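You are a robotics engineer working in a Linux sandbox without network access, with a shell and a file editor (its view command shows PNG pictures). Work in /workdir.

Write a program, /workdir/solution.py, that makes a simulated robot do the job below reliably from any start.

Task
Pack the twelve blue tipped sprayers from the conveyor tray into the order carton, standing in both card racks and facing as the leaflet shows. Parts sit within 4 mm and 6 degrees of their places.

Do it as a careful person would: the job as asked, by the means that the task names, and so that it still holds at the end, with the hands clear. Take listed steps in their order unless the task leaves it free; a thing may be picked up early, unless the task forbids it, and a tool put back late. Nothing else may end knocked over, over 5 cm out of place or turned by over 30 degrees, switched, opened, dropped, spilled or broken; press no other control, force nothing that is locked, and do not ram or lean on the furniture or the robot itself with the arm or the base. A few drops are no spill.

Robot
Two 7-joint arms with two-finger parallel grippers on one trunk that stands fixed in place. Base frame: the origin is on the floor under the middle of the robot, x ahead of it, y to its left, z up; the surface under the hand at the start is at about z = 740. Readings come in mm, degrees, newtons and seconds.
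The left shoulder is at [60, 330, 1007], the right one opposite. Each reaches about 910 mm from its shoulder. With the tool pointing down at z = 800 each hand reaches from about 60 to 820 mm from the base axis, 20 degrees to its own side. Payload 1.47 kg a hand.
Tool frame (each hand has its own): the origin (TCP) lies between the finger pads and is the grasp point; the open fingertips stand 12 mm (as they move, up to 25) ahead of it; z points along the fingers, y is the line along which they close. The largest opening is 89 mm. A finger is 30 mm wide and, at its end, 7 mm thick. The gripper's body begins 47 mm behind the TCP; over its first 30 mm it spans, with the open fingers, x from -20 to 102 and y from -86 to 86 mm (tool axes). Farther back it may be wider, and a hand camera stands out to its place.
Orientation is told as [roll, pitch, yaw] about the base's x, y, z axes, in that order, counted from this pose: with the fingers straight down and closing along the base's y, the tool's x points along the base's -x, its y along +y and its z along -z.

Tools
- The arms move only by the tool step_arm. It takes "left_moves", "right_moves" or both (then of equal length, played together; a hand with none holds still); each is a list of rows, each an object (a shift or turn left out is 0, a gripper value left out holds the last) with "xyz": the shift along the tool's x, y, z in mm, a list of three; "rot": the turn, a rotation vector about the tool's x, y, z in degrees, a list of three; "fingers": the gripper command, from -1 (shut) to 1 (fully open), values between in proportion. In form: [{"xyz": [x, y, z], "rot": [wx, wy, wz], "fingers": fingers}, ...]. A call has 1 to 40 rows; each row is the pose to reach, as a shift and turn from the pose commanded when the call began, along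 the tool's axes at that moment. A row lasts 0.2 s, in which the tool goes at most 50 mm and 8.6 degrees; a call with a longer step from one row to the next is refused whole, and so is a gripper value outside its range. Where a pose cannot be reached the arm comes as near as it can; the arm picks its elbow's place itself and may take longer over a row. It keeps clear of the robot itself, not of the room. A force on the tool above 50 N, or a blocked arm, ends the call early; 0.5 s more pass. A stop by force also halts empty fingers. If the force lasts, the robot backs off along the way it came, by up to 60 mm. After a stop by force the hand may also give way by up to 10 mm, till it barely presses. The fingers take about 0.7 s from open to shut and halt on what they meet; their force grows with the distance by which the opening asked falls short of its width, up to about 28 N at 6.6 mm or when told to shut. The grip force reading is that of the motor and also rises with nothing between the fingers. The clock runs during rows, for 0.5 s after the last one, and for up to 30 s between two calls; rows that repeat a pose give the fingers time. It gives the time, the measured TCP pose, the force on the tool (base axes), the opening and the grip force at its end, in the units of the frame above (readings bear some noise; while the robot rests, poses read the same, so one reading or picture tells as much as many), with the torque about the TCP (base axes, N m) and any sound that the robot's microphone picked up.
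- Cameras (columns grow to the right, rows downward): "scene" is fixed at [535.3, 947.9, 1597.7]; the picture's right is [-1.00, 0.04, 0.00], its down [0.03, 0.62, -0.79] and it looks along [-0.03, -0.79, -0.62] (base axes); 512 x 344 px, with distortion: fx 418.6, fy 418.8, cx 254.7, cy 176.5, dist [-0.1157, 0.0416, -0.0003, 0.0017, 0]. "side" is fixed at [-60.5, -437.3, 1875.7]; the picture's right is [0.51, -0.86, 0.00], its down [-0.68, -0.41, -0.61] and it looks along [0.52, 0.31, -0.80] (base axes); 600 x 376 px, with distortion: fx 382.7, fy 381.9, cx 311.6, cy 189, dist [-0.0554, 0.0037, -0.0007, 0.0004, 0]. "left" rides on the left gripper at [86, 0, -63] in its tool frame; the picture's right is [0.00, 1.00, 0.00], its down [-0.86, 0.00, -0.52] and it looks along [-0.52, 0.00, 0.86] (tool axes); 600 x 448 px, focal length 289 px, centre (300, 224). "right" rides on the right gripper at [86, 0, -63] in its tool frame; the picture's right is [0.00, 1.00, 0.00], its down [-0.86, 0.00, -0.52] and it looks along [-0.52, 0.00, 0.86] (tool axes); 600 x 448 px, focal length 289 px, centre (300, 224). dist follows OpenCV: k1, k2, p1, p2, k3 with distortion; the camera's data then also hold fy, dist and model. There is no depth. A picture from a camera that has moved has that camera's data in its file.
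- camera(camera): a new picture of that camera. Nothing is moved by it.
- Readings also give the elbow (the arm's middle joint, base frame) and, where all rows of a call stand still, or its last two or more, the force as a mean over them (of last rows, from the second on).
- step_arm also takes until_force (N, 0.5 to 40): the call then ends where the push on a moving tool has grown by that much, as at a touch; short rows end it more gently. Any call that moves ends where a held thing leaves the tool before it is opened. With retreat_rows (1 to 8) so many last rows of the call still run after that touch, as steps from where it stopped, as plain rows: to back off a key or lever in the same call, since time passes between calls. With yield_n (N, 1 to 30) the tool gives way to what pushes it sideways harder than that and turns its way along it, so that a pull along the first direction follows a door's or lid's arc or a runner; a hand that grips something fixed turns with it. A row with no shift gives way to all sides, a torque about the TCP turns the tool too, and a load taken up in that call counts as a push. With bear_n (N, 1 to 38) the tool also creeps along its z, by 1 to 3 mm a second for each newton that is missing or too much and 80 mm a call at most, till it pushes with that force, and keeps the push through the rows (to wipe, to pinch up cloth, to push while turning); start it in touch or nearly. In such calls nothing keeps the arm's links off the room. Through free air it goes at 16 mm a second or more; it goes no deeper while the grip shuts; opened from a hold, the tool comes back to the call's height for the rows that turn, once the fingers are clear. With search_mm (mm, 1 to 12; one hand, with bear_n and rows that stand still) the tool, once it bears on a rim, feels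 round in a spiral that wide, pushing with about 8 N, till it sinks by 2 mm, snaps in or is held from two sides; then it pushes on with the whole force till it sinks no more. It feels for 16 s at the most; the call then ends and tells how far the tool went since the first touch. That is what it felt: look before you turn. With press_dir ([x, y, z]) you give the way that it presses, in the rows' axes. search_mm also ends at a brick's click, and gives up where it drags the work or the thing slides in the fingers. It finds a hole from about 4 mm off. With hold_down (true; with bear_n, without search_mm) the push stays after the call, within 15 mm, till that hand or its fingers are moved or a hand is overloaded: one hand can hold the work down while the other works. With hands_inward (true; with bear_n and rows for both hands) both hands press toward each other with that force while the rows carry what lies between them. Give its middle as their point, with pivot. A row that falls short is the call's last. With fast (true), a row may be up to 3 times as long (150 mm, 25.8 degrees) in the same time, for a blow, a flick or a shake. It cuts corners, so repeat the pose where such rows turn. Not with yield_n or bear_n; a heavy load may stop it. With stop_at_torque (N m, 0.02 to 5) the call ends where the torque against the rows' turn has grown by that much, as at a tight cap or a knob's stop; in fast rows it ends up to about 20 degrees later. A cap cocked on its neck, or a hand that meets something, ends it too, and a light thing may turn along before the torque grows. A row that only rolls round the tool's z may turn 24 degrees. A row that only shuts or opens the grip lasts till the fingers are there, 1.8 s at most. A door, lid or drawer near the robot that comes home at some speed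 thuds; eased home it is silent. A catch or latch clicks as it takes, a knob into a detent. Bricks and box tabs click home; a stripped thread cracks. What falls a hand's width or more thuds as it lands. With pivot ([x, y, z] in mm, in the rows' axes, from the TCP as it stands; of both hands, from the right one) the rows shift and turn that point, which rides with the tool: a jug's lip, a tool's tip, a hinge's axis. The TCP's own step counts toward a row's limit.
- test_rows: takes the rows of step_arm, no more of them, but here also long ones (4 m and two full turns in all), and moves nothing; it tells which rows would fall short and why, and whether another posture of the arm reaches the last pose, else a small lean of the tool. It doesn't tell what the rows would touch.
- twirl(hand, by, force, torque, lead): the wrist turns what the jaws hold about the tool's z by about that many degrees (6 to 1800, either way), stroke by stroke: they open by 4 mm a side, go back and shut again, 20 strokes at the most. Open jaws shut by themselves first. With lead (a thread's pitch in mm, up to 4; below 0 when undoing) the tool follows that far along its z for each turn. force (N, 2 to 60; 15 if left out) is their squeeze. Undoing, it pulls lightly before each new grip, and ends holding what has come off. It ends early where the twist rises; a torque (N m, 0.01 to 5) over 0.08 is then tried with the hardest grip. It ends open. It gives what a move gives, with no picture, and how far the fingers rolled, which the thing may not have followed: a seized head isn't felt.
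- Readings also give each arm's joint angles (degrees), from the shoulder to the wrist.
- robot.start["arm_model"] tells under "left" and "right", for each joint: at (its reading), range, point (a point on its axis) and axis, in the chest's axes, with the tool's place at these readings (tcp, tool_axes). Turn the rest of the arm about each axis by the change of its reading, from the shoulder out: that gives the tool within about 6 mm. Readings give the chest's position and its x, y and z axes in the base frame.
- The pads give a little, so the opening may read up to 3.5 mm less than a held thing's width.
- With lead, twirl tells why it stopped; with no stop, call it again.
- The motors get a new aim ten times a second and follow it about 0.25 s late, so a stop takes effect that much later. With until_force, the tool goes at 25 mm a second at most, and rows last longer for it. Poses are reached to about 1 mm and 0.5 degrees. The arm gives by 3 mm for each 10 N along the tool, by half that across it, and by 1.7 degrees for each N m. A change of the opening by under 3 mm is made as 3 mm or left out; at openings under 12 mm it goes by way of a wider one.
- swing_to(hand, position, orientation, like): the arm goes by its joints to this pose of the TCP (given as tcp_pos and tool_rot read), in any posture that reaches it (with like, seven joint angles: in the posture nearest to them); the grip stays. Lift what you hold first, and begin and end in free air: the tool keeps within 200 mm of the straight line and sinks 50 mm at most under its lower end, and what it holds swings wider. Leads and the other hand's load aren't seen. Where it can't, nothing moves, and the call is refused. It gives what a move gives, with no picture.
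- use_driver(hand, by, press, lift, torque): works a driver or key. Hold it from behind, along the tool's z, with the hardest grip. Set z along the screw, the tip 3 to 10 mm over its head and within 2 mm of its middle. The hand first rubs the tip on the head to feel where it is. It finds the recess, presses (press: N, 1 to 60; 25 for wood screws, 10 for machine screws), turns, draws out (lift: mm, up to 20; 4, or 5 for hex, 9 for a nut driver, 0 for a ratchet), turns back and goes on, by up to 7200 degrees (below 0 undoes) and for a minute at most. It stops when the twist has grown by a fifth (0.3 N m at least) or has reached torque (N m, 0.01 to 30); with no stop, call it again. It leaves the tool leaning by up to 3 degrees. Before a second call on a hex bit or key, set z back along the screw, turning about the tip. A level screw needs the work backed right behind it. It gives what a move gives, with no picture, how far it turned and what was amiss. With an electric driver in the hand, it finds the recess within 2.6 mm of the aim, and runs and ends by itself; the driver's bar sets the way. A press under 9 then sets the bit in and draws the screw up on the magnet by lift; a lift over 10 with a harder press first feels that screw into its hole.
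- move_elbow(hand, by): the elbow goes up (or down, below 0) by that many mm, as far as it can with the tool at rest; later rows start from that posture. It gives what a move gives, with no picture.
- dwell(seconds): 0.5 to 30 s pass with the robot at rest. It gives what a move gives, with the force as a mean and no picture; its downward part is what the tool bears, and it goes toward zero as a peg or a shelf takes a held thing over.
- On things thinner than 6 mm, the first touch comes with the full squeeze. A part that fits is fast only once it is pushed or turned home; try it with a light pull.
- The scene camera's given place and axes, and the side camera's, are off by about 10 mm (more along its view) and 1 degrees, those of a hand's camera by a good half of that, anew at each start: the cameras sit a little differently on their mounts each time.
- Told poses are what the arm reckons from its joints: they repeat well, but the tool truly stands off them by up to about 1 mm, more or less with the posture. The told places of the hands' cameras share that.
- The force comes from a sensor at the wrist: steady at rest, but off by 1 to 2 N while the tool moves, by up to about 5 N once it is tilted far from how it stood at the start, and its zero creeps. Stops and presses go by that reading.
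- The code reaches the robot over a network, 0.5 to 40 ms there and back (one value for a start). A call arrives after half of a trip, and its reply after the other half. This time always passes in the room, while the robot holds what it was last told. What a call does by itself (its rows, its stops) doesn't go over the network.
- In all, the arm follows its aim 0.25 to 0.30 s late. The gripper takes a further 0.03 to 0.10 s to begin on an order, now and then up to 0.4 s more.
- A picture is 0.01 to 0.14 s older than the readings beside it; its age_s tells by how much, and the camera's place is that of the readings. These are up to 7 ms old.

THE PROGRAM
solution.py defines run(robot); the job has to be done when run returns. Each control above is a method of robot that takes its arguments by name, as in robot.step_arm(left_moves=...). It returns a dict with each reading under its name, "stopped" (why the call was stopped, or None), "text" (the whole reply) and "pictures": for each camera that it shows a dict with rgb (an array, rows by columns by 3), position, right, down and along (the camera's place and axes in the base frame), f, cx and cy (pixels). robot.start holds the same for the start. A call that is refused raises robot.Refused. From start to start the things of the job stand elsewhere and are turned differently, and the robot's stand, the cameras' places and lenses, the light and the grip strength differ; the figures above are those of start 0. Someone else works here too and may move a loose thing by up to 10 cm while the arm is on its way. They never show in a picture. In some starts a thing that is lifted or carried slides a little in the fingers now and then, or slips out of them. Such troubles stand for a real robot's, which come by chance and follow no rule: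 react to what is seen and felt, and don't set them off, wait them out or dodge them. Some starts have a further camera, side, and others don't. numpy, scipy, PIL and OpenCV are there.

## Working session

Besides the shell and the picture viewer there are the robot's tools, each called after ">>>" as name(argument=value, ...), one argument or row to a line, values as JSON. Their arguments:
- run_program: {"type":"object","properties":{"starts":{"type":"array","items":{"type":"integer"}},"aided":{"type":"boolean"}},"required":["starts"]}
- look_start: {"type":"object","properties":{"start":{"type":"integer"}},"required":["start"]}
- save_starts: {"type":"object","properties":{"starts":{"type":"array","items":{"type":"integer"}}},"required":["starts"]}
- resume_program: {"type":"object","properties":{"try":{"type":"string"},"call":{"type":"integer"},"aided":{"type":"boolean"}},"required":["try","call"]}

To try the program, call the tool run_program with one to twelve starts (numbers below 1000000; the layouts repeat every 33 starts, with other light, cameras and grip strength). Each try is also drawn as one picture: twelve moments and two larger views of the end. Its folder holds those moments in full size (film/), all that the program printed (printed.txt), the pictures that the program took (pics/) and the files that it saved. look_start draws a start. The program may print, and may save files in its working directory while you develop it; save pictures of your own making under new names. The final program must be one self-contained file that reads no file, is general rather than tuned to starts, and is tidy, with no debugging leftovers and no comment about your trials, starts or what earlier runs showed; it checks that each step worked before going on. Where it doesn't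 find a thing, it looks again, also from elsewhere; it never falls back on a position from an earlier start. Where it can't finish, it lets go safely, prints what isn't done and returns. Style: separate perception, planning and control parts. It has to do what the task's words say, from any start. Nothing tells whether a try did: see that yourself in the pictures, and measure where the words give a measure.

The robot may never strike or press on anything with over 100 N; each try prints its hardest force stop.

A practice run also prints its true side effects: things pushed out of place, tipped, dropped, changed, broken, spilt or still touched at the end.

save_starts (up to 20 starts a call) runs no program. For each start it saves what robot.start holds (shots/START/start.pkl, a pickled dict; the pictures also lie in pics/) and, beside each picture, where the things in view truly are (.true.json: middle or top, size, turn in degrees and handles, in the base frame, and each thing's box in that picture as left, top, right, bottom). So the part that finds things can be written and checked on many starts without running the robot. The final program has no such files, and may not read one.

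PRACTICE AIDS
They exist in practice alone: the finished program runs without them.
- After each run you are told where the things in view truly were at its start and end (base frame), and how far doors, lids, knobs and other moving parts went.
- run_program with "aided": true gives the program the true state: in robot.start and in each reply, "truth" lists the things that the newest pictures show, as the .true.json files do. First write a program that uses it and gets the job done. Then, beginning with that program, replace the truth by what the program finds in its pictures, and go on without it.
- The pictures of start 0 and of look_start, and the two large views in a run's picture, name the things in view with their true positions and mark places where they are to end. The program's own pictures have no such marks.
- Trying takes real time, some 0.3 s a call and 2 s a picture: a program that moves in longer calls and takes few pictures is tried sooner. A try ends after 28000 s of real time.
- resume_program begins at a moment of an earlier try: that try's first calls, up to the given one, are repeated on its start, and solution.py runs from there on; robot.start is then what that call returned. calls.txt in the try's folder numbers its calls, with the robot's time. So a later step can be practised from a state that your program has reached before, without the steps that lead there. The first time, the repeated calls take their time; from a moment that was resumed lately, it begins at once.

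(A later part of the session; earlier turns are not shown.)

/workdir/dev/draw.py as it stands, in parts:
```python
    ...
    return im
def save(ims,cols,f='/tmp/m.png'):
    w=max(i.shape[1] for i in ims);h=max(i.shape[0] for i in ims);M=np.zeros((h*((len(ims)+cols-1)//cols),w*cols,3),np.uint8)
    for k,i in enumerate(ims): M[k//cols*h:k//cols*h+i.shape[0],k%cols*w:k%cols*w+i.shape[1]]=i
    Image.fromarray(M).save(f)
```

>>> run_program(
  starts=[20,21,22,23,24,25,26,27,28,29,30,31],
)

```text
start 20: the program ran to its end; ended at 798 s after 497 calls; force stops 0; side effects: none; picture: runs/035_start20/film.png
truly, at the start (base frame, mm): card rack middle [674.0, -288.0, 809.0], turned -84.0 degrees; blue tipped short sprayer middle [514.0, 289.0, 850.0], turned -94.0 degrees; blue tipped short sprayer middle [570.0, 289.0, 850.0], turned -87.0 degrees; blue tipped short sprayer middle [680.0, 289.0, 850.0], turned -91.0 degrees; blue tipped short sprayer middle [735.0, 289.0, 850.0], turned -93.0 degrees; blue tipped short sprayer middle [570.0, 202.0, 850.0], turned -88.0 degrees; blue tipped short sprayer middle [625.0, 202.0, 850.0], turned -90.0 degrees; card rack middle [680.0, -527.0, 809.0], turned 103.0 degrees; blue tipped short sprayer middle [680.0, 202.0, 850.0], turned -92.0 degrees; blue tipped short sprayer middle [734.0, 202.0, 850.0], turned -94.0 degrees; blue tipped short sprayer middle [515.0, 115.0, 850.0], turned -87.0 degrees; blue tipped short sprayer middle [570.0, 115.0, 850.0], turned -89.0 degrees; blue tipped short sprayer middle [625.0, 115.0, 850.0], turned -91.0 degrees; blue tipped short sprayer middle [736.0, 115.0, 850.0], turned -86.0 degrees; order carton near flap middle [462.0, -100.0, 837.0],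 turned to 172.0 degrees (shut -90.0, open 172.0); order carton right flap middle [635.0, -210.0, 842.0], turned to 172.0 degrees (shut -90.0, open 172.0)
truly, at the end (base frame, mm): card rack middle [635.0, -52.0, 815.0], turned -90.0 degrees; blue tipped short sprayer middle [767.0, -149.0, 816.0], turned 90.0 degrees; blue tipped short sprayer middle [668.0, -52.0, 816.0], turned 91.0 degrees; blue tipped short sprayer middle [553.0, -148.0, 816.0], turned -90.0 degrees; blue tipped short sprayer middle [504.0, -52.0, 816.0], turned -90.0 degrees; blue tipped short sprayer middle [717.0, -149.0, 816.0], turned 90.0 degrees; blue tipped short sprayer middle [602.0, -148.0, 816.0], turned -90.0 degrees; card rack middle [636.0, -148.0, 815.0], turned 89.0 degrees; blue tipped short sprayer middle [602.0, -52.0, 816.0], turned -89.0 degrees; blue tipped short sprayer middle [505.0, -147.0, 816.0], turned -90.0 degrees; blue tipped short sprayer middle [765.0, -52.0, 816.0], turned 90.0 degrees; blue tipped short sprayer middle [717.0, -52.0, 816.0], turned 90.0 degrees; blue tipped short sprayer middle [669.0, -149.0, 816.0], turned 90.0 degrees; blue tipped short sprayer middle [552.0, -51.0, 816.0], turned -90.0 degrees; red tipped short sprayer middle [625.0, 289.0, 850.0], turned -89.0 degrees; green tipped short sprayer middle [516.0, 202.0, 850.0], turned -86.0 degrees
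truly, parts that move: order carton near flap turns from -90 (shut) to 172 (open) degrees: 172 at the start, 172 to 172.1 on the way, 172.1 at the end; order carton right flap turns from -90 (shut) to 172 (open) degrees: 172 at the start, 172 to 172.1 on the way, 172.1 at the end; order carton left flap turns from -90 (shut) to 172 (open) degrees: 172 at the start, 172 to 172.1 on the way, 172.1 at the end; order carton far flap turns from -90 (shut) to 172 (open) degrees: 172 at the start, 172 to 172.1 on the way, 172.1 at the end
Both racks and all twelve sprayers are packed.

start 21: the program ran to its end; ended at 809 s after 500 calls; force stops 0; side effects: none; picture: runs/035_start21/film.png
truly, at the start (base frame, mm): card rack middle [669.0, -301.0, 809.0], turned -87.0 degrees; blue tipped short sprayer middle [564.0, 289.0, 850.0], turned -94.0 degrees; blue tipped short sprayer middle [620.0, 289.0, 850.0], turned -87.0 degrees; blue tipped short sprayer middle [730.0, 289.0, 850.0], turned -91.0 degrees; blue tipped short sprayer middle [784.0, 289.0, 850.0], turned -93.0 degrees; blue tipped short sprayer middle [620.0, 202.0, 850.0], turned -88.0 degrees; blue tipped short sprayer middle [675.0, 202.0, 850.0], turned -90.0 degrees; card rack middle [700.0, -520.0, 809.0], turned 134.0 degrees; blue tipped short sprayer middle [730.0, 202.0, 850.0], turned -92.0 degrees; blue tipped short sprayer middle [784.0, 202.0, 850.0], turned -94.0 degrees; blue tipped short sprayer middle [565.0, 115.0, 850.0], turned -87.0 degrees; blue tipped short sprayer middle [620.0, 115.0, 850.0], turned -89.0 degrees; blue tipped short sprayer middle [675.0, 115.0, 850.0], turned -91.0 degrees; blue tipped short sprayer middle [786.0, 115.0, 850.0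], turned -86.0 degrees; order carton near flap middle [512.0, -100.0, 837.0], turned to 172.0 degrees (shut -90.0, open 172.0); green tipped short sprayer middle [565.0, 202.0, 850.0], turned -86.0 degrees
truly, at the end (base frame, mm): card rack middle [687.0, -52.0, 815.0], turned -91.0 degrees; blue tipped short sprayer middle [816.0, -149.0, 816.0], turned 90.0 degrees; blue tipped short sprayer middle [720.0, -52.0, 816.0], turned 89.0 degrees; blue tipped short sprayer middle [603.0, -148.0, 816.0], turned -90.0 degrees; blue tipped short sprayer middle [555.0, -50.0, 816.0], turned -91.0 degrees; blue tipped short sprayer middle [768.0, -148.0, 816.0], turned 90.0 degrees; blue tipped short sprayer middle [651.0, -148.0, 816.0], turned -89.0 degrees; card rack middle [685.0, -149.0, 815.0], turned 90.0 degrees; blue tipped short sprayer middle [652.0, -51.0, 816.0], turned -90.0 degrees; blue tipped short sprayer middle [555.0, -147.0, 816.0], turned -91.0 degrees; blue tipped short sprayer middle [818.0, -52.0, 816.0], turned 89.0 degrees; blue tipped short sprayer middle [770.0, -52.0, 816.0], turned 90.0 degrees; blue tipped short sprayer middle [719.0, -149.0, 816.0], turned 90.0 degrees; blue tipped short sprayer middle [604.0, -51.0, 816.0], turned -90.0 degrees; green tipped short sprayer middle [565.0, 202.0, 850.0], turned -86.0 degrees; red tipped short sprayer middle [675.0, 289.0, 850.0], turned -89.0 degrees
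truly, parts that move: order carton near flap turns from -90 (shut) to 172 (open) degrees: 172 at the start, 172 to 172.1 on the way, 172.1 at the end; order carton right flap turns from -90 (shut) to 172 (open) degrees: 172 at the start, 172 to 172.1 on the way, 172.1 at the end; order carton left flap turns from -90 (shut) to 172 (open) degrees: 172 at the start, 172 to 172.1 on the way, 172.1 at the end; order carton far flap turns from -90 (shut) to 172 (open) degrees: 172 at the start, 172 to 172.1 on the way, 172.1 at the end
Both racks and all twelve sprayers are packed.

start 22: the program ran to its end; ended at 784 s after 492 calls; force stops 0; side effects: none; picture: runs/035_start22/film.png
truly, at the start (base frame, mm): card rack middle [543.0, -236.0, 809.0], turned -95.0 degrees; blue tipped short sprayer middle [464.0, 339.0, 850.0], turned -94.0 degrees; blue tipped short sprayer middle [520.0, 339.0, 850.0], turned -87.0 degrees; blue tipped short sprayer middle [630.0, 339.0, 850.0], turned -91.0 degrees; blue tipped short sprayer middle [685.0, 339.0, 850.0], turned -93.0 degrees; blue tipped short sprayer middle [520.0, 252.0, 850.0], turned -88.0 degrees; blue tipped short sprayer middle [575.0, 252.0, 850.0], turned -90.0 degrees; card rack middle [637.0, -443.0, 809.0], turned -71.0 degrees; blue tipped short sprayer middle [630.0, 252.0, 850.0], turned -92.0 degrees; blue tipped short sprayer middle [684.0, 252.0, 850.0], turned -94.0 degrees; blue tipped short sprayer middle [465.0, 165.0, 850.0], turned -87.0 degrees; blue tipped short sprayer middle [520.0, 165.0, 850.0], turned -89.0 degrees; blue tipped short sprayer middle [575.0, 165.0, 850.0], turned -91.0 degrees; blue tipped short sprayer middle [686.0, 165.0, 850.0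], turned -86.0 degrees; green tipped short sprayer middle [466.0, 252.0, 850.0], turned -86.0 degrees; order carton near flap middle [412.0, -50.0, 837.0], turned to 172.0 degrees (shut -90.0, open 172.0)
truly, at the end (base frame, mm): card rack middle [585.0, -1.0, 815.0], turned -90.0 degrees; blue tipped short sprayer middle [717.0, -98.0, 816.0], turned 90.0 degrees; blue tipped short sprayer middle [619.0, -1.0, 816.0], turned 90.0 degrees; blue tipped short sprayer middle [503.0, -97.0, 816.0], turned -91.0 degrees; blue tipped short sprayer middle [454.0, -1.0, 816.0], turned -90.0 degrees; blue tipped short sprayer middle [668.0, -99.0, 816.0], turned 90.0 degrees; blue tipped short sprayer middle [552.0, -98.0, 816.0], turned -90.0 degrees; card rack middle [586.0, -98.0, 815.0], turned -90.0 degrees; blue tipped short sprayer middle [551.0, -2.0, 816.0], turned -90.0 degrees; blue tipped short sprayer middle [455.0, -97.0, 816.0], turned -90.0 degrees; blue tipped short sprayer middle [717.0, -2.0, 816.0], turned 89.0 degrees; blue tipped short sprayer middle [668.0, -2.0, 816.0], turned 89.0 degrees; blue tipped short sprayer middle [619.0, -98.0, 816.0], turned 90.0 degrees; blue tipped short sprayer middle [503.0, -1.0, 816.0], turned -90.0 degrees; red tipped short sprayer middle [575.0, 339.0, 850.0], turned -89.0 degrees; green tipped short sprayer middle [466.0, 252.0, 850.0], turned -86.0 degrees
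truly, parts that move: order carton near flap turns from -90 (shut) to 172 (open) degrees: 172 at the start, 172 to 172.1 on the way, 172.1 at the end; order carton right flap turns from -90 (shut) to 172 (open) degrees: 172 at the start, 172 to 172.1 on the way, 172.1 at the end; order carton left flap turns from -90 (shut) to 172 (open) degrees: 172 at the start, 172 to 172.1 on the way, 172.1 at the end; order carton far flap turns from -90 (shut) to 172 (open) degrees: 172 at the start, 172 to 172 on the way, 172 at the end
Both racks and all twelve sprayers are packed.

start 23: the program ran to its end; ended at 863 s after 548 calls; force stops 0; side effects: none; picture: runs/035_start23/film.png
truly, at the start (base frame, mm): card rack middle [542.0, -328.0, 809.0], turned -88.0 degrees; blue tipped short sprayer middle [414.0, 289.0, 850.0], turned -94.0 degrees; blue tipped short sprayer middle [470.0, 289.0, 850.0], turned -87.0 degrees; blue tipped short sprayer middle [580.0, 289.0, 850.0], turned -91.0 degrees; blue tipped short sprayer middle [634.0, 289.0, 850.0], turned -93.0 degrees; blue tipped short sprayer middle [470.0, 202.0, 850.0], turned -88.0 degrees; blue tipped short sprayer middle [525.0, 202.0, 850.0], turned -90.0 degrees; card rack middle [550.0, -500.0, 809.0], turned -71.0 degrees; blue tipped short sprayer middle [580.0, 202.0, 850.0], turned -92.0 degrees; blue tipped short sprayer middle [634.0, 202.0, 850.0], turned -94.0 degrees; blue tipped short sprayer middle [415.0, 115.0, 850.0], turned -87.0 degrees; blue tipped short sprayer middle [470.0, 115.0, 850.0], turned -89.0 degrees; blue tipped short sprayer middle [525.0, 115.0, 850.0], turned -91.0 degrees; blue tipped short sprayer middle [636.0, 115.0, 850.0],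 turned -86.0 degrees; green tipped short sprayer middle [415.0, 202.0, 850.0], turned -86.0 degrees; red tipped short sprayer middle [525.0, 289.0, 850.0], turned -89.0 degrees
truly, at the end (base frame, mm): card rack middle [536.0, -51.0, 815.0], turned -90.0 degrees; blue tipped short sprayer middle [667.0, -150.0, 816.0], turned 89.0 degrees; blue tipped short sprayer middle [570.0, -52.0, 816.0], turned 90.0 degrees; blue tipped short sprayer middle [454.0, -148.0, 816.0], turned -90.0 degrees; blue tipped short sprayer middle [405.0, -51.0, 816.0], turned -90.0 degrees; blue tipped short sprayer middle [618.0, -149.0, 816.0], turned 90.0 degrees; blue tipped short sprayer middle [502.0, -148.0, 816.0], turned -90.0 degrees; card rack middle [536.0, -148.0, 815.0], turned -90.0 degrees; blue tipped short sprayer middle [503.0, -50.0, 816.0], turned -89.0 degrees; blue tipped short sprayer middle [406.0, -147.0, 816.0], turned -90.0 degrees; blue tipped short sprayer middle [667.0, -51.0, 816.0], turned 90.0 degrees; blue tipped short sprayer middle [617.0, -52.0, 816.0], turned 90.0 degrees; blue tipped short sprayer middle [570.0, -149.0, 816.0], turned 89.0 degrees; blue tipped short sprayer middle [453.0, -52.0, 816.0], turned -90.0 degrees; red tipped short sprayer middle [525.0, 289.0, 850.0], turned -89.0 degrees; green tipped short sprayer middle [415.0, 202.0, 850.0], turned -86.0 degrees
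truly, parts that move: order carton near flap turns from -90 (shut) to 172 (open) degrees: 172 at the start, 172 to 172.1 on the way, 172.1 at the end; order carton right flap turns from -90 (shut) to 172 (open) degrees: 172 at the start, 172 to 172.1 on the way, 172.1 at the end; order carton left flap turns from -90 (shut) to 172 (open) degrees: 172 at the start, 172 to 172.1 on the way, 172.1 at the end; order carton far flap turns from -90 (shut) to 172 (open) degrees: 172 at the start, 172 to 172.1 on the way, 172.1 at the end
Trouble: something slipped out of the right hand
Both racks and all twelve sprayers are packed.

start 24: the program ran to its end; ended at 795 s after 485 calls; force stops 0; side effects: none; picture: runs/035_start24/film.png
truly, at the start (base frame, mm): card rack middle [639.0, -351.0, 809.0], turned -82.0 degrees; blue tipped short sprayer middle [517.0, 270.0, 850.0], turned -95.0 degrees; blue tipped short sprayer middle [572.0, 269.0, 850.0], turned -88.0 degrees; blue tipped short sprayer middle [682.0, 267.0, 850.0], turned -92.0 degrees; blue tipped short sprayer middle [737.0, 266.0, 850.0], turned -94.0 degrees; blue tipped short sprayer middle [571.0, 182.0, 850.0], turned -89.0 degrees; blue tipped short sprayer middle [625.0, 181.0, 850.0], turned -91.0 degrees; card rack middle [643.0, -605.0, 809.0], turned 110.0 degrees; blue tipped short sprayer middle [680.0, 180.0, 850.0], turned -93.0 degrees; blue tipped short sprayer middle [735.0, 179.0, 850.0], turned -95.0 degrees; blue tipped short sprayer middle [514.0, 96.0, 850.0], turned -88.0 degrees; blue tipped short sprayer middle [569.0, 95.0, 850.0], turned -90.0 degrees; blue tipped short sprayer middle [624.0, 94.0, 850.0], turned -92.0 degrees; blue tipped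 short sprayer middle [734.0, 92.0, 850.0], turned -87.0 degrees; green tipped short sprayer middle [516.0, 183.0, 850.0], turned -87.0 degrees; order carton near flap middle [462.0, -150.0, 837.0], turned to 172.0 degrees (shut -90.0, open 172.0)
truly, at the end (base frame, mm): card rack middle [634.0, -102.0, 815.0], turned -90.0 degrees; blue tipped short sprayer middle [764.0, -199.0, 816.0], turned 90.0 degrees; blue tipped short sprayer middle [669.0, -102.0, 816.0], turned 90.0 degrees; blue tipped short sprayer middle [551.0, -197.0, 816.0], turned -90.0 degrees; blue tipped short sprayer middle [503.0, -101.0, 816.0], turned -90.0 degrees; blue tipped short sprayer middle [716.0, -199.0, 816.0], turned 90.0 degrees; blue tipped short sprayer middle [600.0, -197.0, 816.0], turned -90.0 degrees; card rack middle [634.0, -198.0, 815.0], turned 90.0 degrees; blue tipped short sprayer middle [600.0, -102.0, 816.0], turned -90.0 degrees; blue tipped short sprayer middle [503.0, -197.0, 816.0], turned -90.0 degrees; blue tipped short sprayer middle [766.0, -102.0, 816.0], turned 90.0 degrees; blue tipped short sprayer middle [717.0, -102.0, 816.0], turned 90.0 degrees; blue tipped short sprayer middle [668.0, -198.0, 816.0], turned 90.0 degrees; blue tipped short sprayer middle [552.0, -101.0, 816.0], turned -90.0 degrees; red tipped short sprayer middle [627.0, 268.0, 850.0], turned -90.0 degrees; green tipped short sprayer middle [516.0, 183.0, 850.0], turned -87.0 degrees
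truly, parts that move: order carton near flap turns from -90 (shut) to 172 (open) degrees: 172 at the start, 172 to 172.1 on the way, 172.1 at the end; order carton right flap turns from -90 (shut) to 172 (open) degrees: 172 at the start, 172 to 172.1 on the way, 172.1 at the end; order carton left flap turns from -90 (shut) to 172 (open) degrees: 172 at the start, 172 to 172.1 on the way, 172.1 at the end; order carton far flap turns from -90 (shut) to 172 (open) degrees: 172 at the start, 172 to 172 on the way, 172 at the end
Both racks and all twelve sprayers are packed.

start 25: the program ran to its end; ended at 814 s after 501 calls; force stops 0; side effects: none; picture: runs/035_start25/film.png
truly, at the start (base frame, mm): card rack middle [696.0, -323.0, 809.0], turned -89.0 degrees; blue tipped short sprayer middle [564.0, 289.0, 850.0], turned -94.0 degrees; blue tipped short sprayer middle [620.0, 289.0, 850.0], turned -87.0 degrees; blue tipped short sprayer middle [730.0, 289.0, 850.0], turned -91.0 degrees; blue tipped short sprayer middle [784.0, 289.0, 850.0], turned -93.0 degrees; blue tipped short sprayer middle [620.0, 202.0, 850.0], turned -88.0 degrees; blue tipped short sprayer middle [675.0, 202.0, 850.0], turned -90.0 degrees; card rack middle [734.0, -488.0, 809.0], turned 75.0 degrees; blue tipped short sprayer middle [730.0, 202.0, 850.0], turned -92.0 degrees; blue tipped short sprayer middle [784.0, 202.0, 850.0], turned -94.0 degrees; blue tipped short sprayer middle [565.0, 115.0, 850.0], turned -87.0 degrees; blue tipped short sprayer middle [620.0, 115.0, 850.0], turned -89.0 degrees; blue tipped short sprayer middle [675.0, 115.0, 850.0], turned -91.0 degrees; blue tipped short sprayer middle [786.0, 115.0, 850.0], turned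 -86.0 degrees; order carton near flap middle [512.0, -100.0, 837.0], turned to 172.0 degrees (shut -90.0, open 172.0); green tipped short sprayer middle [565.0, 202.0, 850.0], turned -86.0 degrees
truly, at the end (base frame, mm): card rack middle [684.0, -50.0, 815.0], turned -90.0 degrees; blue tipped short sprayer middle [815.0, -148.0, 816.0], turned 90.0 degrees; blue tipped short sprayer middle [718.0, -50.0, 816.0], turned 90.0 degrees; blue tipped short sprayer middle [601.0, -148.0, 816.0], turned -90.0 degrees; blue tipped short sprayer middle [554.0, -51.0, 816.0], turned -90.0 degrees; blue tipped short sprayer middle [766.0, -148.0, 816.0], turned 90.0 degrees; blue tipped short sprayer middle [650.0, -149.0, 816.0], turned -90.0 degrees; card rack middle [684.0, -148.0, 815.0], turned 90.0 degrees; blue tipped short sprayer middle [650.0, -51.0, 816.0], turned -90.0 degrees; blue tipped short sprayer middle [552.0, -147.0, 816.0], turned -90.0 degrees; blue tipped short sprayer middle [816.0, -50.0, 816.0], turned 91.0 degrees; blue tipped short sprayer middle [767.0, -51.0, 816.0], turned 91.0 degrees; blue tipped short sprayer middle [717.0, -149.0, 816.0], turned 90.0 degrees; blue tipped short sprayer middle [602.0, -51.0, 816.0], turned -90.0 degrees; green tipped short sprayer middle [565.0, 202.0, 850.0], turned -86.0 degrees; red tipped short sprayer middle [675.0, 289.0, 850.0], turned -89.0 degrees
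truly, parts that move: order carton near flap turns from -90 (shut) to 172 (open) degrees: 172 at the start, 172 to 172.1 on the way, 172.1 at the end; order carton right flap turns from -90 (shut) to 172 (open) degrees: 172 at the start, 172 to 172.1 on the way, 172.1 at the end; order carton left flap turns from -90 (shut) to 172 (open) degrees: 172 at the start, 172 to 172.1 on the way, 172.1 at the end; order carton far flap turns from -90 (shut) to 172 (open) degrees: 172 at the start, 172 to 172.1 on the way, 172.1 at the end
Both racks and all twelve sprayers are packed.

start 26: the program ran to its end; ended at 834 s after 506 calls; force stops 0; side effects: none; picture: runs/035_start26/film.png
truly, at the start (base frame, mm): card rack middle [679.0, -425.0, 809.0], turned -97.0 degrees; blue tipped short sprayer middle [514.0, 189.0, 850.0], turned -94.0 degrees; blue tipped short sprayer middle [570.0, 189.0, 850.0], turned -87.0 degrees; blue tipped short sprayer middle [680.0, 189.0, 850.0], turned -91.0 degrees; blue tipped short sprayer middle [735.0, 189.0, 850.0], turned -93.0 degrees; blue tipped short sprayer middle [570.0, 102.0, 850.0], turned -88.0 degrees; blue tipped short sprayer middle [625.0, 102.0, 850.0], turned -90.0 degrees; card rack middle [619.0, -623.0, 809.0], turned 107.0 degrees; blue tipped short sprayer middle [680.0, 102.0, 850.0], turned -92.0 degrees; blue tipped short sprayer middle [734.0, 102.0, 850.0], turned -94.0 degrees; blue tipped short sprayer middle [515.0, 15.0, 850.0], turned -87.0 degrees; blue tipped short sprayer middle [570.0, 15.0, 850.0], turned -89.0 degrees; blue tipped short sprayer middle [625.0, 15.0, 850.0], turned -91.0 degrees; blue tipped short sprayer middle [736.0, 15.0, 850.0],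 turned -86.0 degrees; order carton near flap middle [462.0, -200.0, 837.0], turned to 172.0 degrees (shut -90.0, open 172.0); green tipped short sprayer middle [516.0, 102.0, 850.0], turned -86.0 degrees
truly, at the end (base frame, mm): card rack middle [635.0, -151.0, 815.0], turned -90.0 degrees; blue tipped short sprayer middle [766.0, -248.0, 816.0], turned 91.0 degrees; blue tipped short sprayer middle [669.0, -152.0, 816.0], turned 91.0 degrees; blue tipped short sprayer middle [552.0, -249.0, 816.0], turned -89.0 degrees; blue tipped short sprayer middle [504.0, -152.0, 816.0], turned -89.0 degrees; blue tipped short sprayer middle [717.0, -248.0, 816.0], turned 91.0 degrees; blue tipped short sprayer middle [601.0, -248.0, 816.0], turned -89.0 degrees; card rack middle [634.0, -249.0, 815.0], turned 90.0 degrees; blue tipped short sprayer middle [601.0, -151.0, 816.0], turned -90.0 degrees; blue tipped short sprayer middle [502.0, -249.0, 816.0], turned -90.0 degrees; blue tipped short sprayer middle [767.0, -150.0, 816.0], turned 90.0 degrees; blue tipped short sprayer middle [718.0, -151.0, 816.0], turned 91.0 degrees; blue tipped short sprayer middle [668.0, -248.0, 816.0], turned 90.0 degrees; blue tipped short sprayer middle [552.0, -152.0, 816.0], turned -90.0 degrees; order carton right flap middle [635.0, -310.0, 842.0], turned to 172.1 degrees (shut -90.0, open 172.0); order carton near flap middle [462.0, -200.0, 837.0], turned to 172.1 degrees (shut -90.0, open 172.0)
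truly, parts that move: order carton near flap turns from -90 (shut) to 172 (open) degrees: 172 at the start, 172 to 172.1 on the way, 172.1 at the end; order carton right flap turns from -90 (shut) to 172 (open) degrees: 172 at the start, 172 to 172.1 on the way, 172.1 at the end; order carton left flap turns from -90 (shut) to 172 (open) degrees: 172 at the start, 172 to 172.1 on the way, 172.1 at the end; order carton far flap turns from -90 (shut) to 172 (open) degrees: 172 at the start, 172 to 172.1 on the way, 172.1 at the end
Both racks and all twelve sprayers are packed.

start 27: the program ran to its end; ended at 814 s after 501 calls; force stops 0; side effects: none; picture: runs/035_start27/film.png
truly, at the start (base frame, mm): card rack middle [682.0, -256.0, 809.0], turned -100.0 degrees; blue tipped short sprayer middle [564.0, 339.0, 850.0], turned -94.0 degrees; blue tipped short sprayer middle [620.0, 339.0, 850.0], turned -87.0 degrees; blue tipped short sprayer middle [730.0, 339.0, 850.0], turned -91.0 degrees; blue tipped short sprayer middle [785.0, 339.0, 850.0], turned -93.0 degrees; blue tipped short sprayer middle [620.0, 252.0, 850.0], turned -88.0 degrees; blue tipped short sprayer middle [675.0, 252.0, 850.0], turned -90.0 degrees; card rack middle [680.0, -417.0, 809.0], turned -84.0 degrees; blue tipped short sprayer middle [730.0, 252.0, 850.0], turned -92.0 degrees; blue tipped short sprayer middle [784.0, 252.0, 850.0], turned -94.0 degrees; blue tipped short sprayer middle [565.0, 165.0, 850.0], turned -87.0 degrees; blue tipped short sprayer middle [620.0, 165.0, 850.0], turned -89.0 degrees; blue tipped short sprayer middle [675.0, 165.0, 850.0], turned -91.0 degrees; blue tipped short sprayer middle [786.0, 165.0, 850.0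], turned -86.0 degrees; order carton near flap middle [512.0, -50.0, 837.0], turned to 172.0 degrees (shut -90.0, open 172.0); green tipped short sprayer middle [566.0, 252.0, 850.0], turned -86.0 degrees
truly, at the end (base frame, mm): card rack middle [685.0, 0.0, 815.0], turned -90.0 degrees; blue tipped short sprayer middle [815.0, -99.0, 816.0], turned 90.0 degrees; blue tipped short sprayer middle [719.0, 0.0, 816.0], turned 90.0 degrees; blue tipped short sprayer middle [601.0, -98.0, 816.0], turned -90.0 degrees; blue tipped short sprayer middle [554.0, 0.0, 816.0], turned -90.0 degrees; blue tipped short sprayer middle [766.0, -99.0, 816.0], turned 90.0 degrees; blue tipped short sprayer middle [648.0, -98.0, 816.0], turned -90.0 degrees; card rack middle [683.0, -99.0, 815.0], turned -90.0 degrees; blue tipped short sprayer middle [652.0, 0.0, 816.0], turned -89.0 degrees; blue tipped short sprayer middle [552.0, -99.0, 816.0], turned -91.0 degrees; blue tipped short sprayer middle [817.0, -1.0, 816.0], turned 90.0 degrees; blue tipped short sprayer middle [767.0, -1.0, 816.0], turned 90.0 degrees; blue tipped short sprayer middle [717.0, -99.0, 816.0], turned 90.0 degrees; blue tipped short sprayer middle [603.0, 0.0, 816.0], turned -91.0 degrees; green tipped short sprayer middle [566.0, 252.0, 850.0], turned -86.0 degrees; red tipped short sprayer middle [675.0, 339.0, 850.0], turned -89.0 degrees
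truly, parts that move: order carton near flap turns from -90 (shut) to 172 (open) degrees: 172 at the start, 172 to 172.1 on the way, 172.1 at the end; order carton right flap turns from -90 (shut) to 172 (open) degrees: 172 at the start, 172 to 172.1 on the way, 172.1 at the end; order carton left flap turns from -90 (shut) to 172 (open) degrees: 172 at the start, 172 to 172.1 on the way, 172.1 at the end; order carton far flap turns from -90 (shut) to 172 (open) degrees: 172 at the start, 172 to 172.1 on the way, 172.1 at the end
Both racks and all twelve sprayers are packed.

start 28: the program ran to its end; ended at 811 s after 491 calls; force stops 0; side effects: none; picture: runs/035_start28/film.png
truly, at the start (base frame, mm): card rack middle [557.0, -247.0, 809.0], turned 85.0 degrees; blue tipped short sprayer middle [464.0, 339.0, 850.0], turned -94.0 degrees; blue tipped short sprayer middle [520.0, 339.0, 850.0], turned -87.0 degrees; blue tipped short sprayer middle [630.0, 339.0, 850.0], turned -91.0 degrees; blue tipped short sprayer middle [685.0, 339.0, 850.0], turned -93.0 degrees; blue tipped short sprayer middle [520.0, 252.0, 850.0], turned -88.0 degrees; blue tipped short sprayer middle [575.0, 252.0, 850.0], turned -90.0 degrees; card rack middle [598.0, -410.0, 809.0], turned -92.0 degrees; blue tipped short sprayer middle [630.0, 252.0, 850.0], turned -92.0 degrees; blue tipped short sprayer middle [684.0, 252.0, 850.0], turned -94.0 degrees; blue tipped short sprayer middle [465.0, 165.0, 850.0], turned -87.0 degrees; blue tipped short sprayer middle [520.0, 165.0, 850.0], turned -89.0 degrees; blue tipped short sprayer middle [575.0, 165.0, 850.0], turned -91.0 degrees; blue tipped short sprayer middle [686.0, 165.0, 850.0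], turned -86.0 degrees; order carton near flap middle [412.0, -50.0, 837.0], turned to 172.0 degrees (shut -90.0, open 172.0); order carton right flap middle [585.0, -160.0, 842.0], turned to 172.0 degrees (shut -90.0, open 172.0)
truly, at the end (base frame, mm): card rack middle [585.0, -2.0, 815.0], turned 90.0 degrees; blue tipped short sprayer middle [717.0, -97.0, 816.0], turned 90.0 degrees; blue tipped short sprayer middle [619.0, -3.0, 816.0], turned 90.0 degrees; blue tipped short sprayer middle [504.0, -97.0, 816.0], turned -90.0 degrees; blue tipped short sprayer middle [454.0, -1.0, 816.0], turned -90.0 degrees; blue tipped short sprayer middle [669.0, -96.0, 816.0], turned 90.0 degrees; blue tipped short sprayer middle [552.0, -97.0, 816.0], turned -89.0 degrees; card rack middle [586.0, -97.0, 815.0], turned -90.0 degrees; blue tipped short sprayer middle [551.0, -2.0, 816.0], turned -89.0 degrees; blue tipped short sprayer middle [455.0, -97.0, 816.0], turned -90.0 degrees; blue tipped short sprayer middle [717.0, -3.0, 816.0], turned 90.0 degrees; blue tipped short sprayer middle [668.0, -2.0, 816.0], turned 90.0 degrees; blue tipped short sprayer middle [619.0, -98.0, 816.0], turned 90.0 degrees; blue tipped short sprayer middle [503.0, -1.0, 816.0], turned -90.0 degrees; red tipped short sprayer middle [575.0, 339.0, 850.0], turned -89.0 degrees; green tipped short sprayer middle [466.0, 252.0, 850.0], turned -86.0 degrees
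truly, parts that move: order carton near flap turns from -90 (shut) to 172 (open) degrees: 172 at the start, 172 to 172.1 on the way, 172.1 at the end; order carton right flap turns from -90 (shut) to 172 (open) degrees: 172 at the start, 172 to 172.1 on the way, 172.1 at the end; order carton left flap turns from -90 (shut) to 172 (open) degrees: 172 at the start, 172 to 172.1 on the way, 172.1 at the end; order carton far flap turns from -90 (shut) to 172 (open) degrees: 172 at the start, 172 to 172.1 on the way, 172.1 at the end
Both racks and all twelve sprayers are packed.

start 29: the program ran to its end; ended at 784 s after 481 calls; force stops 0; side effects: none; picture: runs/035_start29/film.png
truly, at the start (base frame, mm): card rack middle [715.0, -356.0, 809.0], turned -87.0 degrees; blue tipped short sprayer middle [514.0, 239.0, 850.0], turned -94.0 degrees; blue tipped short sprayer middle [570.0, 239.0, 850.0], turned -87.0 degrees; blue tipped short sprayer middle [680.0, 239.0, 850.0], turned -91.0 degrees; blue tipped short sprayer middle [734.0, 239.0, 850.0], turned -93.0 degrees; blue tipped short sprayer middle [570.0, 152.0, 850.0], turned -88.0 degrees; blue tipped short sprayer middle [625.0, 152.0, 850.0], turned -90.0 degrees; card rack middle [611.0, -496.0, 809.0], turned -90.0 degrees; blue tipped short sprayer middle [680.0, 152.0, 850.0], turned -92.0 degrees; blue tipped short sprayer middle [734.0, 152.0, 850.0], turned -94.0 degrees; blue tipped short sprayer middle [515.0, 65.0, 850.0], turned -87.0 degrees; blue tipped short sprayer middle [570.0, 65.0, 850.0], turned -89.0 degrees; blue tipped short sprayer middle [625.0, 65.0, 850.0], turned -91.0 degrees; blue tipped short sprayer middle [736.0, 65.0, 850.0],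 turned -86.0 degrees; order carton near flap middle [462.0, -150.0, 837.0], turned to 172.0 degrees (shut -90.0, open 172.0); green tipped short sprayer middle [515.0, 152.0, 850.0], turned -86.0 degrees
truly, at the end (base frame, mm): card rack middle [636.0, -101.0, 815.0], turned -90.0 degrees; blue tipped short sprayer middle [767.0, -198.0, 816.0], turned 90.0 degrees; blue tipped short sprayer middle [669.0, -101.0, 816.0], turned 90.0 degrees; blue tipped short sprayer middle [553.0, -199.0, 816.0], turned -90.0 degrees; blue tipped short sprayer middle [504.0, -101.0, 816.0], turned -90.0 degrees; blue tipped short sprayer middle [718.0, -197.0, 816.0], turned 90.0 degrees; blue tipped short sprayer middle [602.0, -198.0, 816.0], turned -90.0 degrees; card rack middle [635.0, -198.0, 815.0], turned -90.0 degrees; blue tipped short sprayer middle [601.0, -101.0, 816.0], turned -90.0 degrees; blue tipped short sprayer middle [503.0, -198.0, 816.0], turned -90.0 degrees; blue tipped short sprayer middle [766.0, -101.0, 816.0], turned 90.0 degrees; blue tipped short sprayer middle [718.0, -100.0, 816.0], turned 90.0 degrees; blue tipped short sprayer middle [670.0, -198.0, 816.0], turned 90.0 degrees; blue tipped short sprayer middle [553.0, -101.0, 816.0], turned -90.0 degrees; red tipped short sprayer middle [625.0, 239.0, 850.0], turned -89.0 degrees; green tipped short sprayer middle [515.0, 152.0, 850.0], turned -86.0 degrees
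truly, parts that move: order carton near flap turns from -90 (shut) to 172 (open) degrees: 172 at the start, 172 to 172.1 on the way, 172.1 at the end; order carton right flap turns from -90 (shut) to 172 (open) degrees: 172 at the start, 172 to 172.1 on the way, 172.1 at the end; order carton left flap turns from -90 (shut) to 172 (open) degrees: 172 at the start, 172 to 172.1 on the way, 172.1 at the end; order carton far flap turns from -90 (shut) to 172 (open) degrees: 172 at the start, 172 to 172 on the way, 172 at the end
Both racks and all twelve sprayers are packed.

start 30: the program ran to its end; ended at 828 s after 513 calls; force stops 0; side effects: none; picture: runs/035_start30/film.png
truly, at the start (base frame, mm): card rack middle [693.0, -258.0, 809.0], turned -100.0 degrees; blue tipped short sprayer middle [564.0, 339.0, 850.0], turned -94.0 degrees; blue tipped short sprayer middle [620.0, 339.0, 850.0], turned -87.0 degrees; blue tipped short sprayer middle [730.0, 339.0, 850.0], turned -91.0 degrees; blue tipped short sprayer middle [784.0, 339.0, 850.0], turned -93.0 degrees; blue tipped short sprayer middle [620.0, 252.0, 850.0], turned -88.0 degrees; blue tipped short sprayer middle [675.0, 252.0, 850.0], turned -90.0 degrees; card rack middle [657.0, -431.0, 809.0], turned -86.0 degrees; blue tipped short sprayer middle [730.0, 252.0, 850.0], turned -92.0 degrees; blue tipped short sprayer middle [784.0, 252.0, 850.0], turned -94.0 degrees; blue tipped short sprayer middle [565.0, 165.0, 850.0], turned -87.0 degrees; blue tipped short sprayer middle [620.0, 165.0, 850.0], turned -89.0 degrees; blue tipped short sprayer middle [675.0, 165.0, 850.0], turned -91.0 degrees; blue tipped short sprayer middle [785.0, 165.0, 850.0],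 turned -86.0 degrees; green tipped short sprayer middle [565.0, 252.0, 850.0], turned -86.0 degrees; order carton near flap middle [512.0, -50.0, 837.0], turned to 172.0 degrees (shut -90.0, open 172.0)
truly, at the end (base frame, mm): card rack middle [684.0, -98.0, 815.0], turned -90.0 degrees; blue tipped short sprayer middle [816.0, -98.0, 816.0], turned 90.0 degrees; blue tipped short sprayer middle [717.0, -2.0, 816.0], turned 91.0 degrees; blue tipped short sprayer middle [602.0, -97.0, 816.0], turned -90.0 degrees; blue tipped short sprayer middle [553.0, -1.0, 816.0], turned -91.0 degrees; blue tipped short sprayer middle [766.0, -98.0, 816.0], turned 90.0 degrees; blue tipped short sprayer middle [650.0, -97.0, 816.0], turned -89.0 degrees; card rack middle [684.0, -1.0, 815.0], turned -90.0 degrees; blue tipped short sprayer middle [651.0, -2.0, 816.0], turned -90.0 degrees; blue tipped short sprayer middle [553.0, -98.0, 816.0], turned -89.0 degrees; blue tipped short sprayer middle [815.0, -2.0, 816.0], turned 90.0 degrees; blue tipped short sprayer middle [767.0, -2.0, 816.0], turned 90.0 degrees; blue tipped short sprayer middle [718.0, -99.0, 816.0], turned 90.0 degrees; blue tipped short sprayer middle [601.0, -1.0, 816.0], turned -90.0 degrees; green tipped short sprayer middle [565.0, 252.0, 850.0], turned -86.0 degrees; red tipped short sprayer middle [675.0, 339.0, 850.0], turned -89.0 degrees
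truly, parts that move: order carton near flap turns from -90 (shut) to 172 (open) degrees: 172 at the start, 172 to 172.1 on the way, 172.1 at the end; order carton right flap turns from -90 (shut) to 172 (open) degrees: 172 at the start, 172 to 172.1 on the way, 172.1 at the end; order carton left flap turns from -90 (shut) to 172 (open) degrees: 172 at the start, 172 to 172.1 on the way, 172.1 at the end; order carton far flap turns from -90 (shut) to 172 (open) degrees: 172 at the start, 172 to 172.1 on the way, 172.1 at the end
Both racks and all twelve sprayers are packed.

start 31: the program ran to its end; ended at 804 s after 519 calls; force stops 0; side effects: none; picture: runs/035_start31/film.png
truly, at the start (base frame, mm): card rack middle [550.0, -320.0, 809.0], turned -100.0 degrees; blue tipped short sprayer middle [414.0, 289.0, 850.0], turned -94.0 degrees; blue tipped short sprayer middle [470.0, 289.0, 850.0], turned -87.0 degrees; blue tipped short sprayer middle [580.0, 289.0, 850.0], turned -91.0 degrees; blue tipped short sprayer middle [635.0, 289.0, 850.0], turned -93.0 degrees; blue tipped short sprayer middle [470.0, 202.0, 850.0], turned -88.0 degrees; blue tipped short sprayer middle [525.0, 202.0, 850.0], turned -90.0 degrees; card rack middle [528.0, -552.0, 809.0], turned -70.0 degrees; blue tipped short sprayer middle [580.0, 202.0, 850.0], turned -92.0 degrees; blue tipped short sprayer middle [634.0, 202.0, 850.0], turned -94.0 degrees; blue tipped short sprayer middle [415.0, 115.0, 850.0], turned -87.0 degrees; blue tipped short sprayer middle [470.0, 115.0, 850.0], turned -89.0 degrees; blue tipped short sprayer middle [525.0, 115.0, 850.0], turned -91.0 degrees; blue tipped short sprayer middle [636.0, 115.0, 850.0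], turned -86.0 degrees; green tipped short sprayer middle [416.0, 202.0, 850.0], turned -86.0 degrees; red tipped short sprayer middle [525.0, 289.0, 850.0], turned -89.0 degrees
truly, at the end (base frame, mm): card rack middle [536.0, -52.0, 815.0], turned -90.0 degrees; blue tipped short sprayer middle [665.0, -149.0, 816.0], turned 90.0 degrees; blue tipped short sprayer middle [570.0, -52.0, 816.0], turned 90.0 degrees; blue tipped short sprayer middle [452.0, -148.0, 816.0], turned -91.0 degrees; blue tipped short sprayer middle [405.0, -52.0, 816.0], turned -90.0 degrees; blue tipped short sprayer middle [617.0, -149.0, 816.0], turned 90.0 degrees; blue tipped short sprayer middle [500.0, -148.0, 816.0], turned -90.0 degrees; card rack middle [534.0, -149.0, 815.0], turned -90.0 degrees; blue tipped short sprayer middle [502.0, -52.0, 816.0], turned -90.0 degrees; blue tipped short sprayer middle [402.0, -148.0, 816.0], turned -91.0 degrees; blue tipped short sprayer middle [667.0, -53.0, 816.0], turned 90.0 degrees; blue tipped short sprayer middle [619.0, -53.0, 816.0], turned 90.0 degrees; blue tipped short sprayer middle [568.0, -149.0, 816.0], turned 90.0 degrees; blue tipped short sprayer middle [454.0, -52.0, 816.0], turned -90.0 degrees; red tipped short sprayer middle [525.0, 289.0, 850.0], turned -89.0 degrees; green tipped short sprayer middle [416.0, 202.0, 850.0], turned -86.0 degrees
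truly, parts that move: order carton near flap turns from -90 (shut) to 172 (open) degrees: 172 at the start, 172 to 172.1 on the way, 172.1 at the end; order carton right flap turns from -90 (shut) to 172 (open) degrees: 172 at the start, 172 to 172.1 on the way, 172.1 at the end; order carton left flap turns from -90 (shut) to 172 (open) degrees: 172 at the start, 172 to 172.1 on the way, 172.1 at the end; order carton far flap turns from -90 (shut) to 172 (open) degrees: 172 at the start, 172 to 172 on the way, 172 at the end
Trouble: something slipped out of the right hand
Both racks and all twelve sprayers are packed.
```

```bash
cd /workdir && cp solution.py solution_035.py; for s in 23 31; do grep -n -i -E "left the tool|thud" runs/035_start$s/calls.txt | cut -c1-260; done; head -3 runs/035_start23/calls.txt | cut -c1-300; ls runs/035_start23
```

```text
1 2.4 s swing_to
2 5.0 s swing_to
3 7.5 s step_arm
calls.txt
film
film.png
pics
printed.txt
solution.py
```

View /workdir/runs/035_start23/film.png

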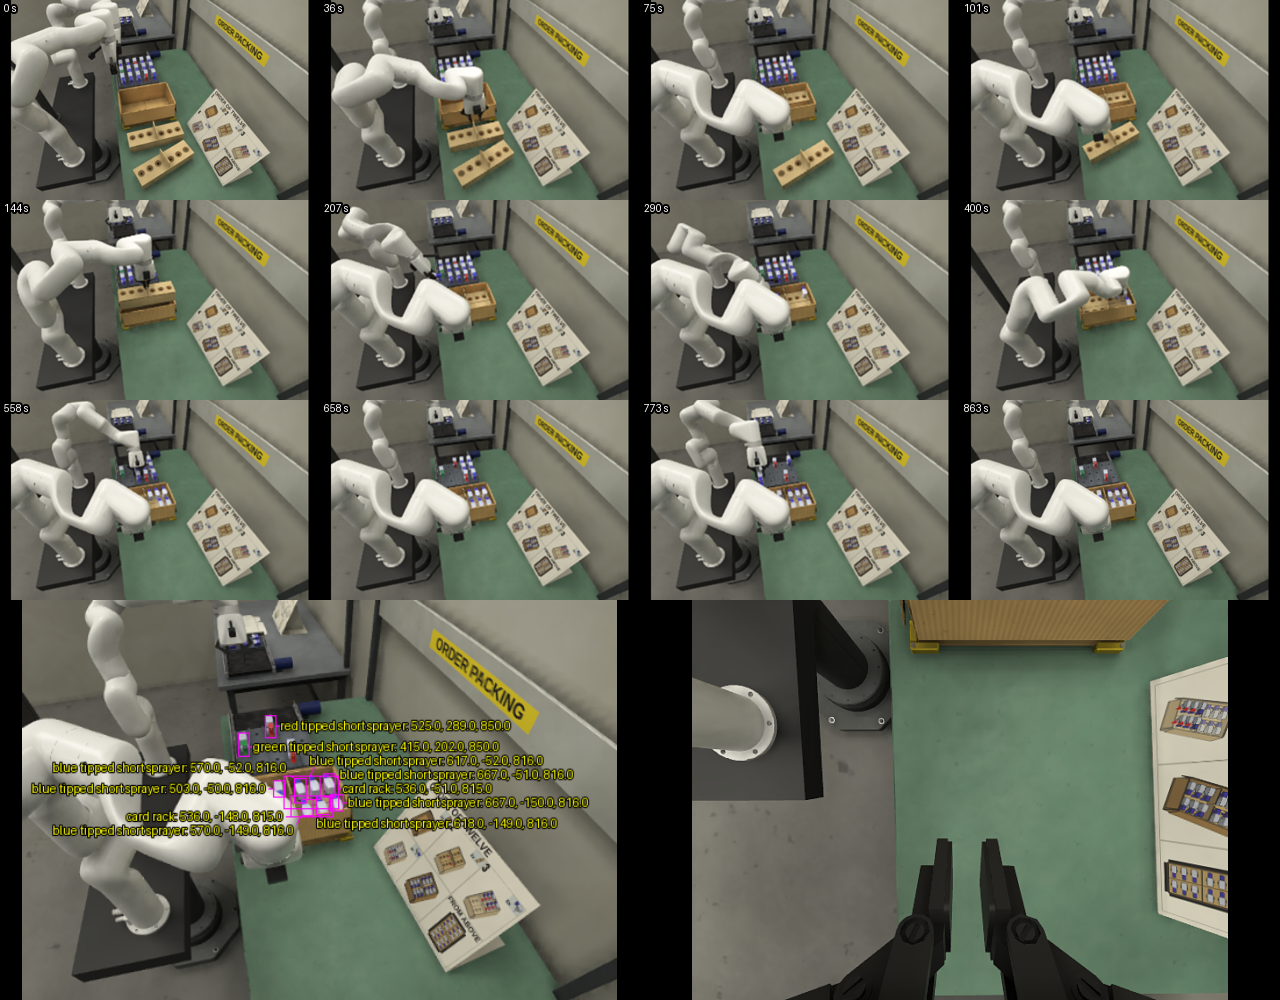

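```bash
cd /workdir && ls runs/035_start23/pics | head -30 | tr '\n' ' '; python - <<'EOF'
import glob,json,cv2,numpy as np
ims=[]
for s in range(20,32):
    fs=sorted(glob.glob(f'runs/035_start{s}/pics/*right.png'))
    best=None
    for f in fs[:14]:
        im=cv2.imread(f); hsv=cv2.cvtColor(im,cv2.COLOR_BGR2HSV)
        m=((hsv[...,1]<55)&(hsv[...,2]>150)).astype(np.uint8); m[330:]=0
        n,l,st,c=cv2.connectedComponentsWithStats(cv2.morphologyEx(m,cv2.MORPH_CLOSE,np.ones((9,9))))
        if n<2: continue
        k=1+st[1:,4].argmax()
        if best is None or st[k,4]>best[0]: best=(st[k,4],f,st[k])
    im=cv2.imread(best[1]); x,y,w,h=best[2][:4]
    c=im[y:y+h,x:x+w]; k=min(420/w,330/h); c=cv2.resize(c,None,fx=k,fy=k,interpolation=cv2.INTER_CUBIC)
    o=np.zeros((330,420,3),np.uint8); o[:c.shape[0],:c.shape[1]]=c[:330,:420]; cv2.putText(o,str(s),(5,20),0,.7,(0,255,255),2); ims.append(o)
cv2.imwrite('/tmp/m.png',np.vstack([np.hstack(ims[i:i+4]) for i in (0,4,8)]))
EOF
```

```text
000_left.json 000_left.png 000_right.json 000_right.png 000_scene.json 000_scene.png 000_side.json 000_side.png 005_right.json 005_right.png 007_right.json 007_right.png 010_right.json 010_right.png 012_right.json 012_right.png 014_right.json 014_right.png 017_right.json 017_right.png 019_right.json 019_right.png 022_right.json 022_right.png 024_right.json 024_right.png 027_right.json 027_right.png 029_right.json 029_right.png 
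```

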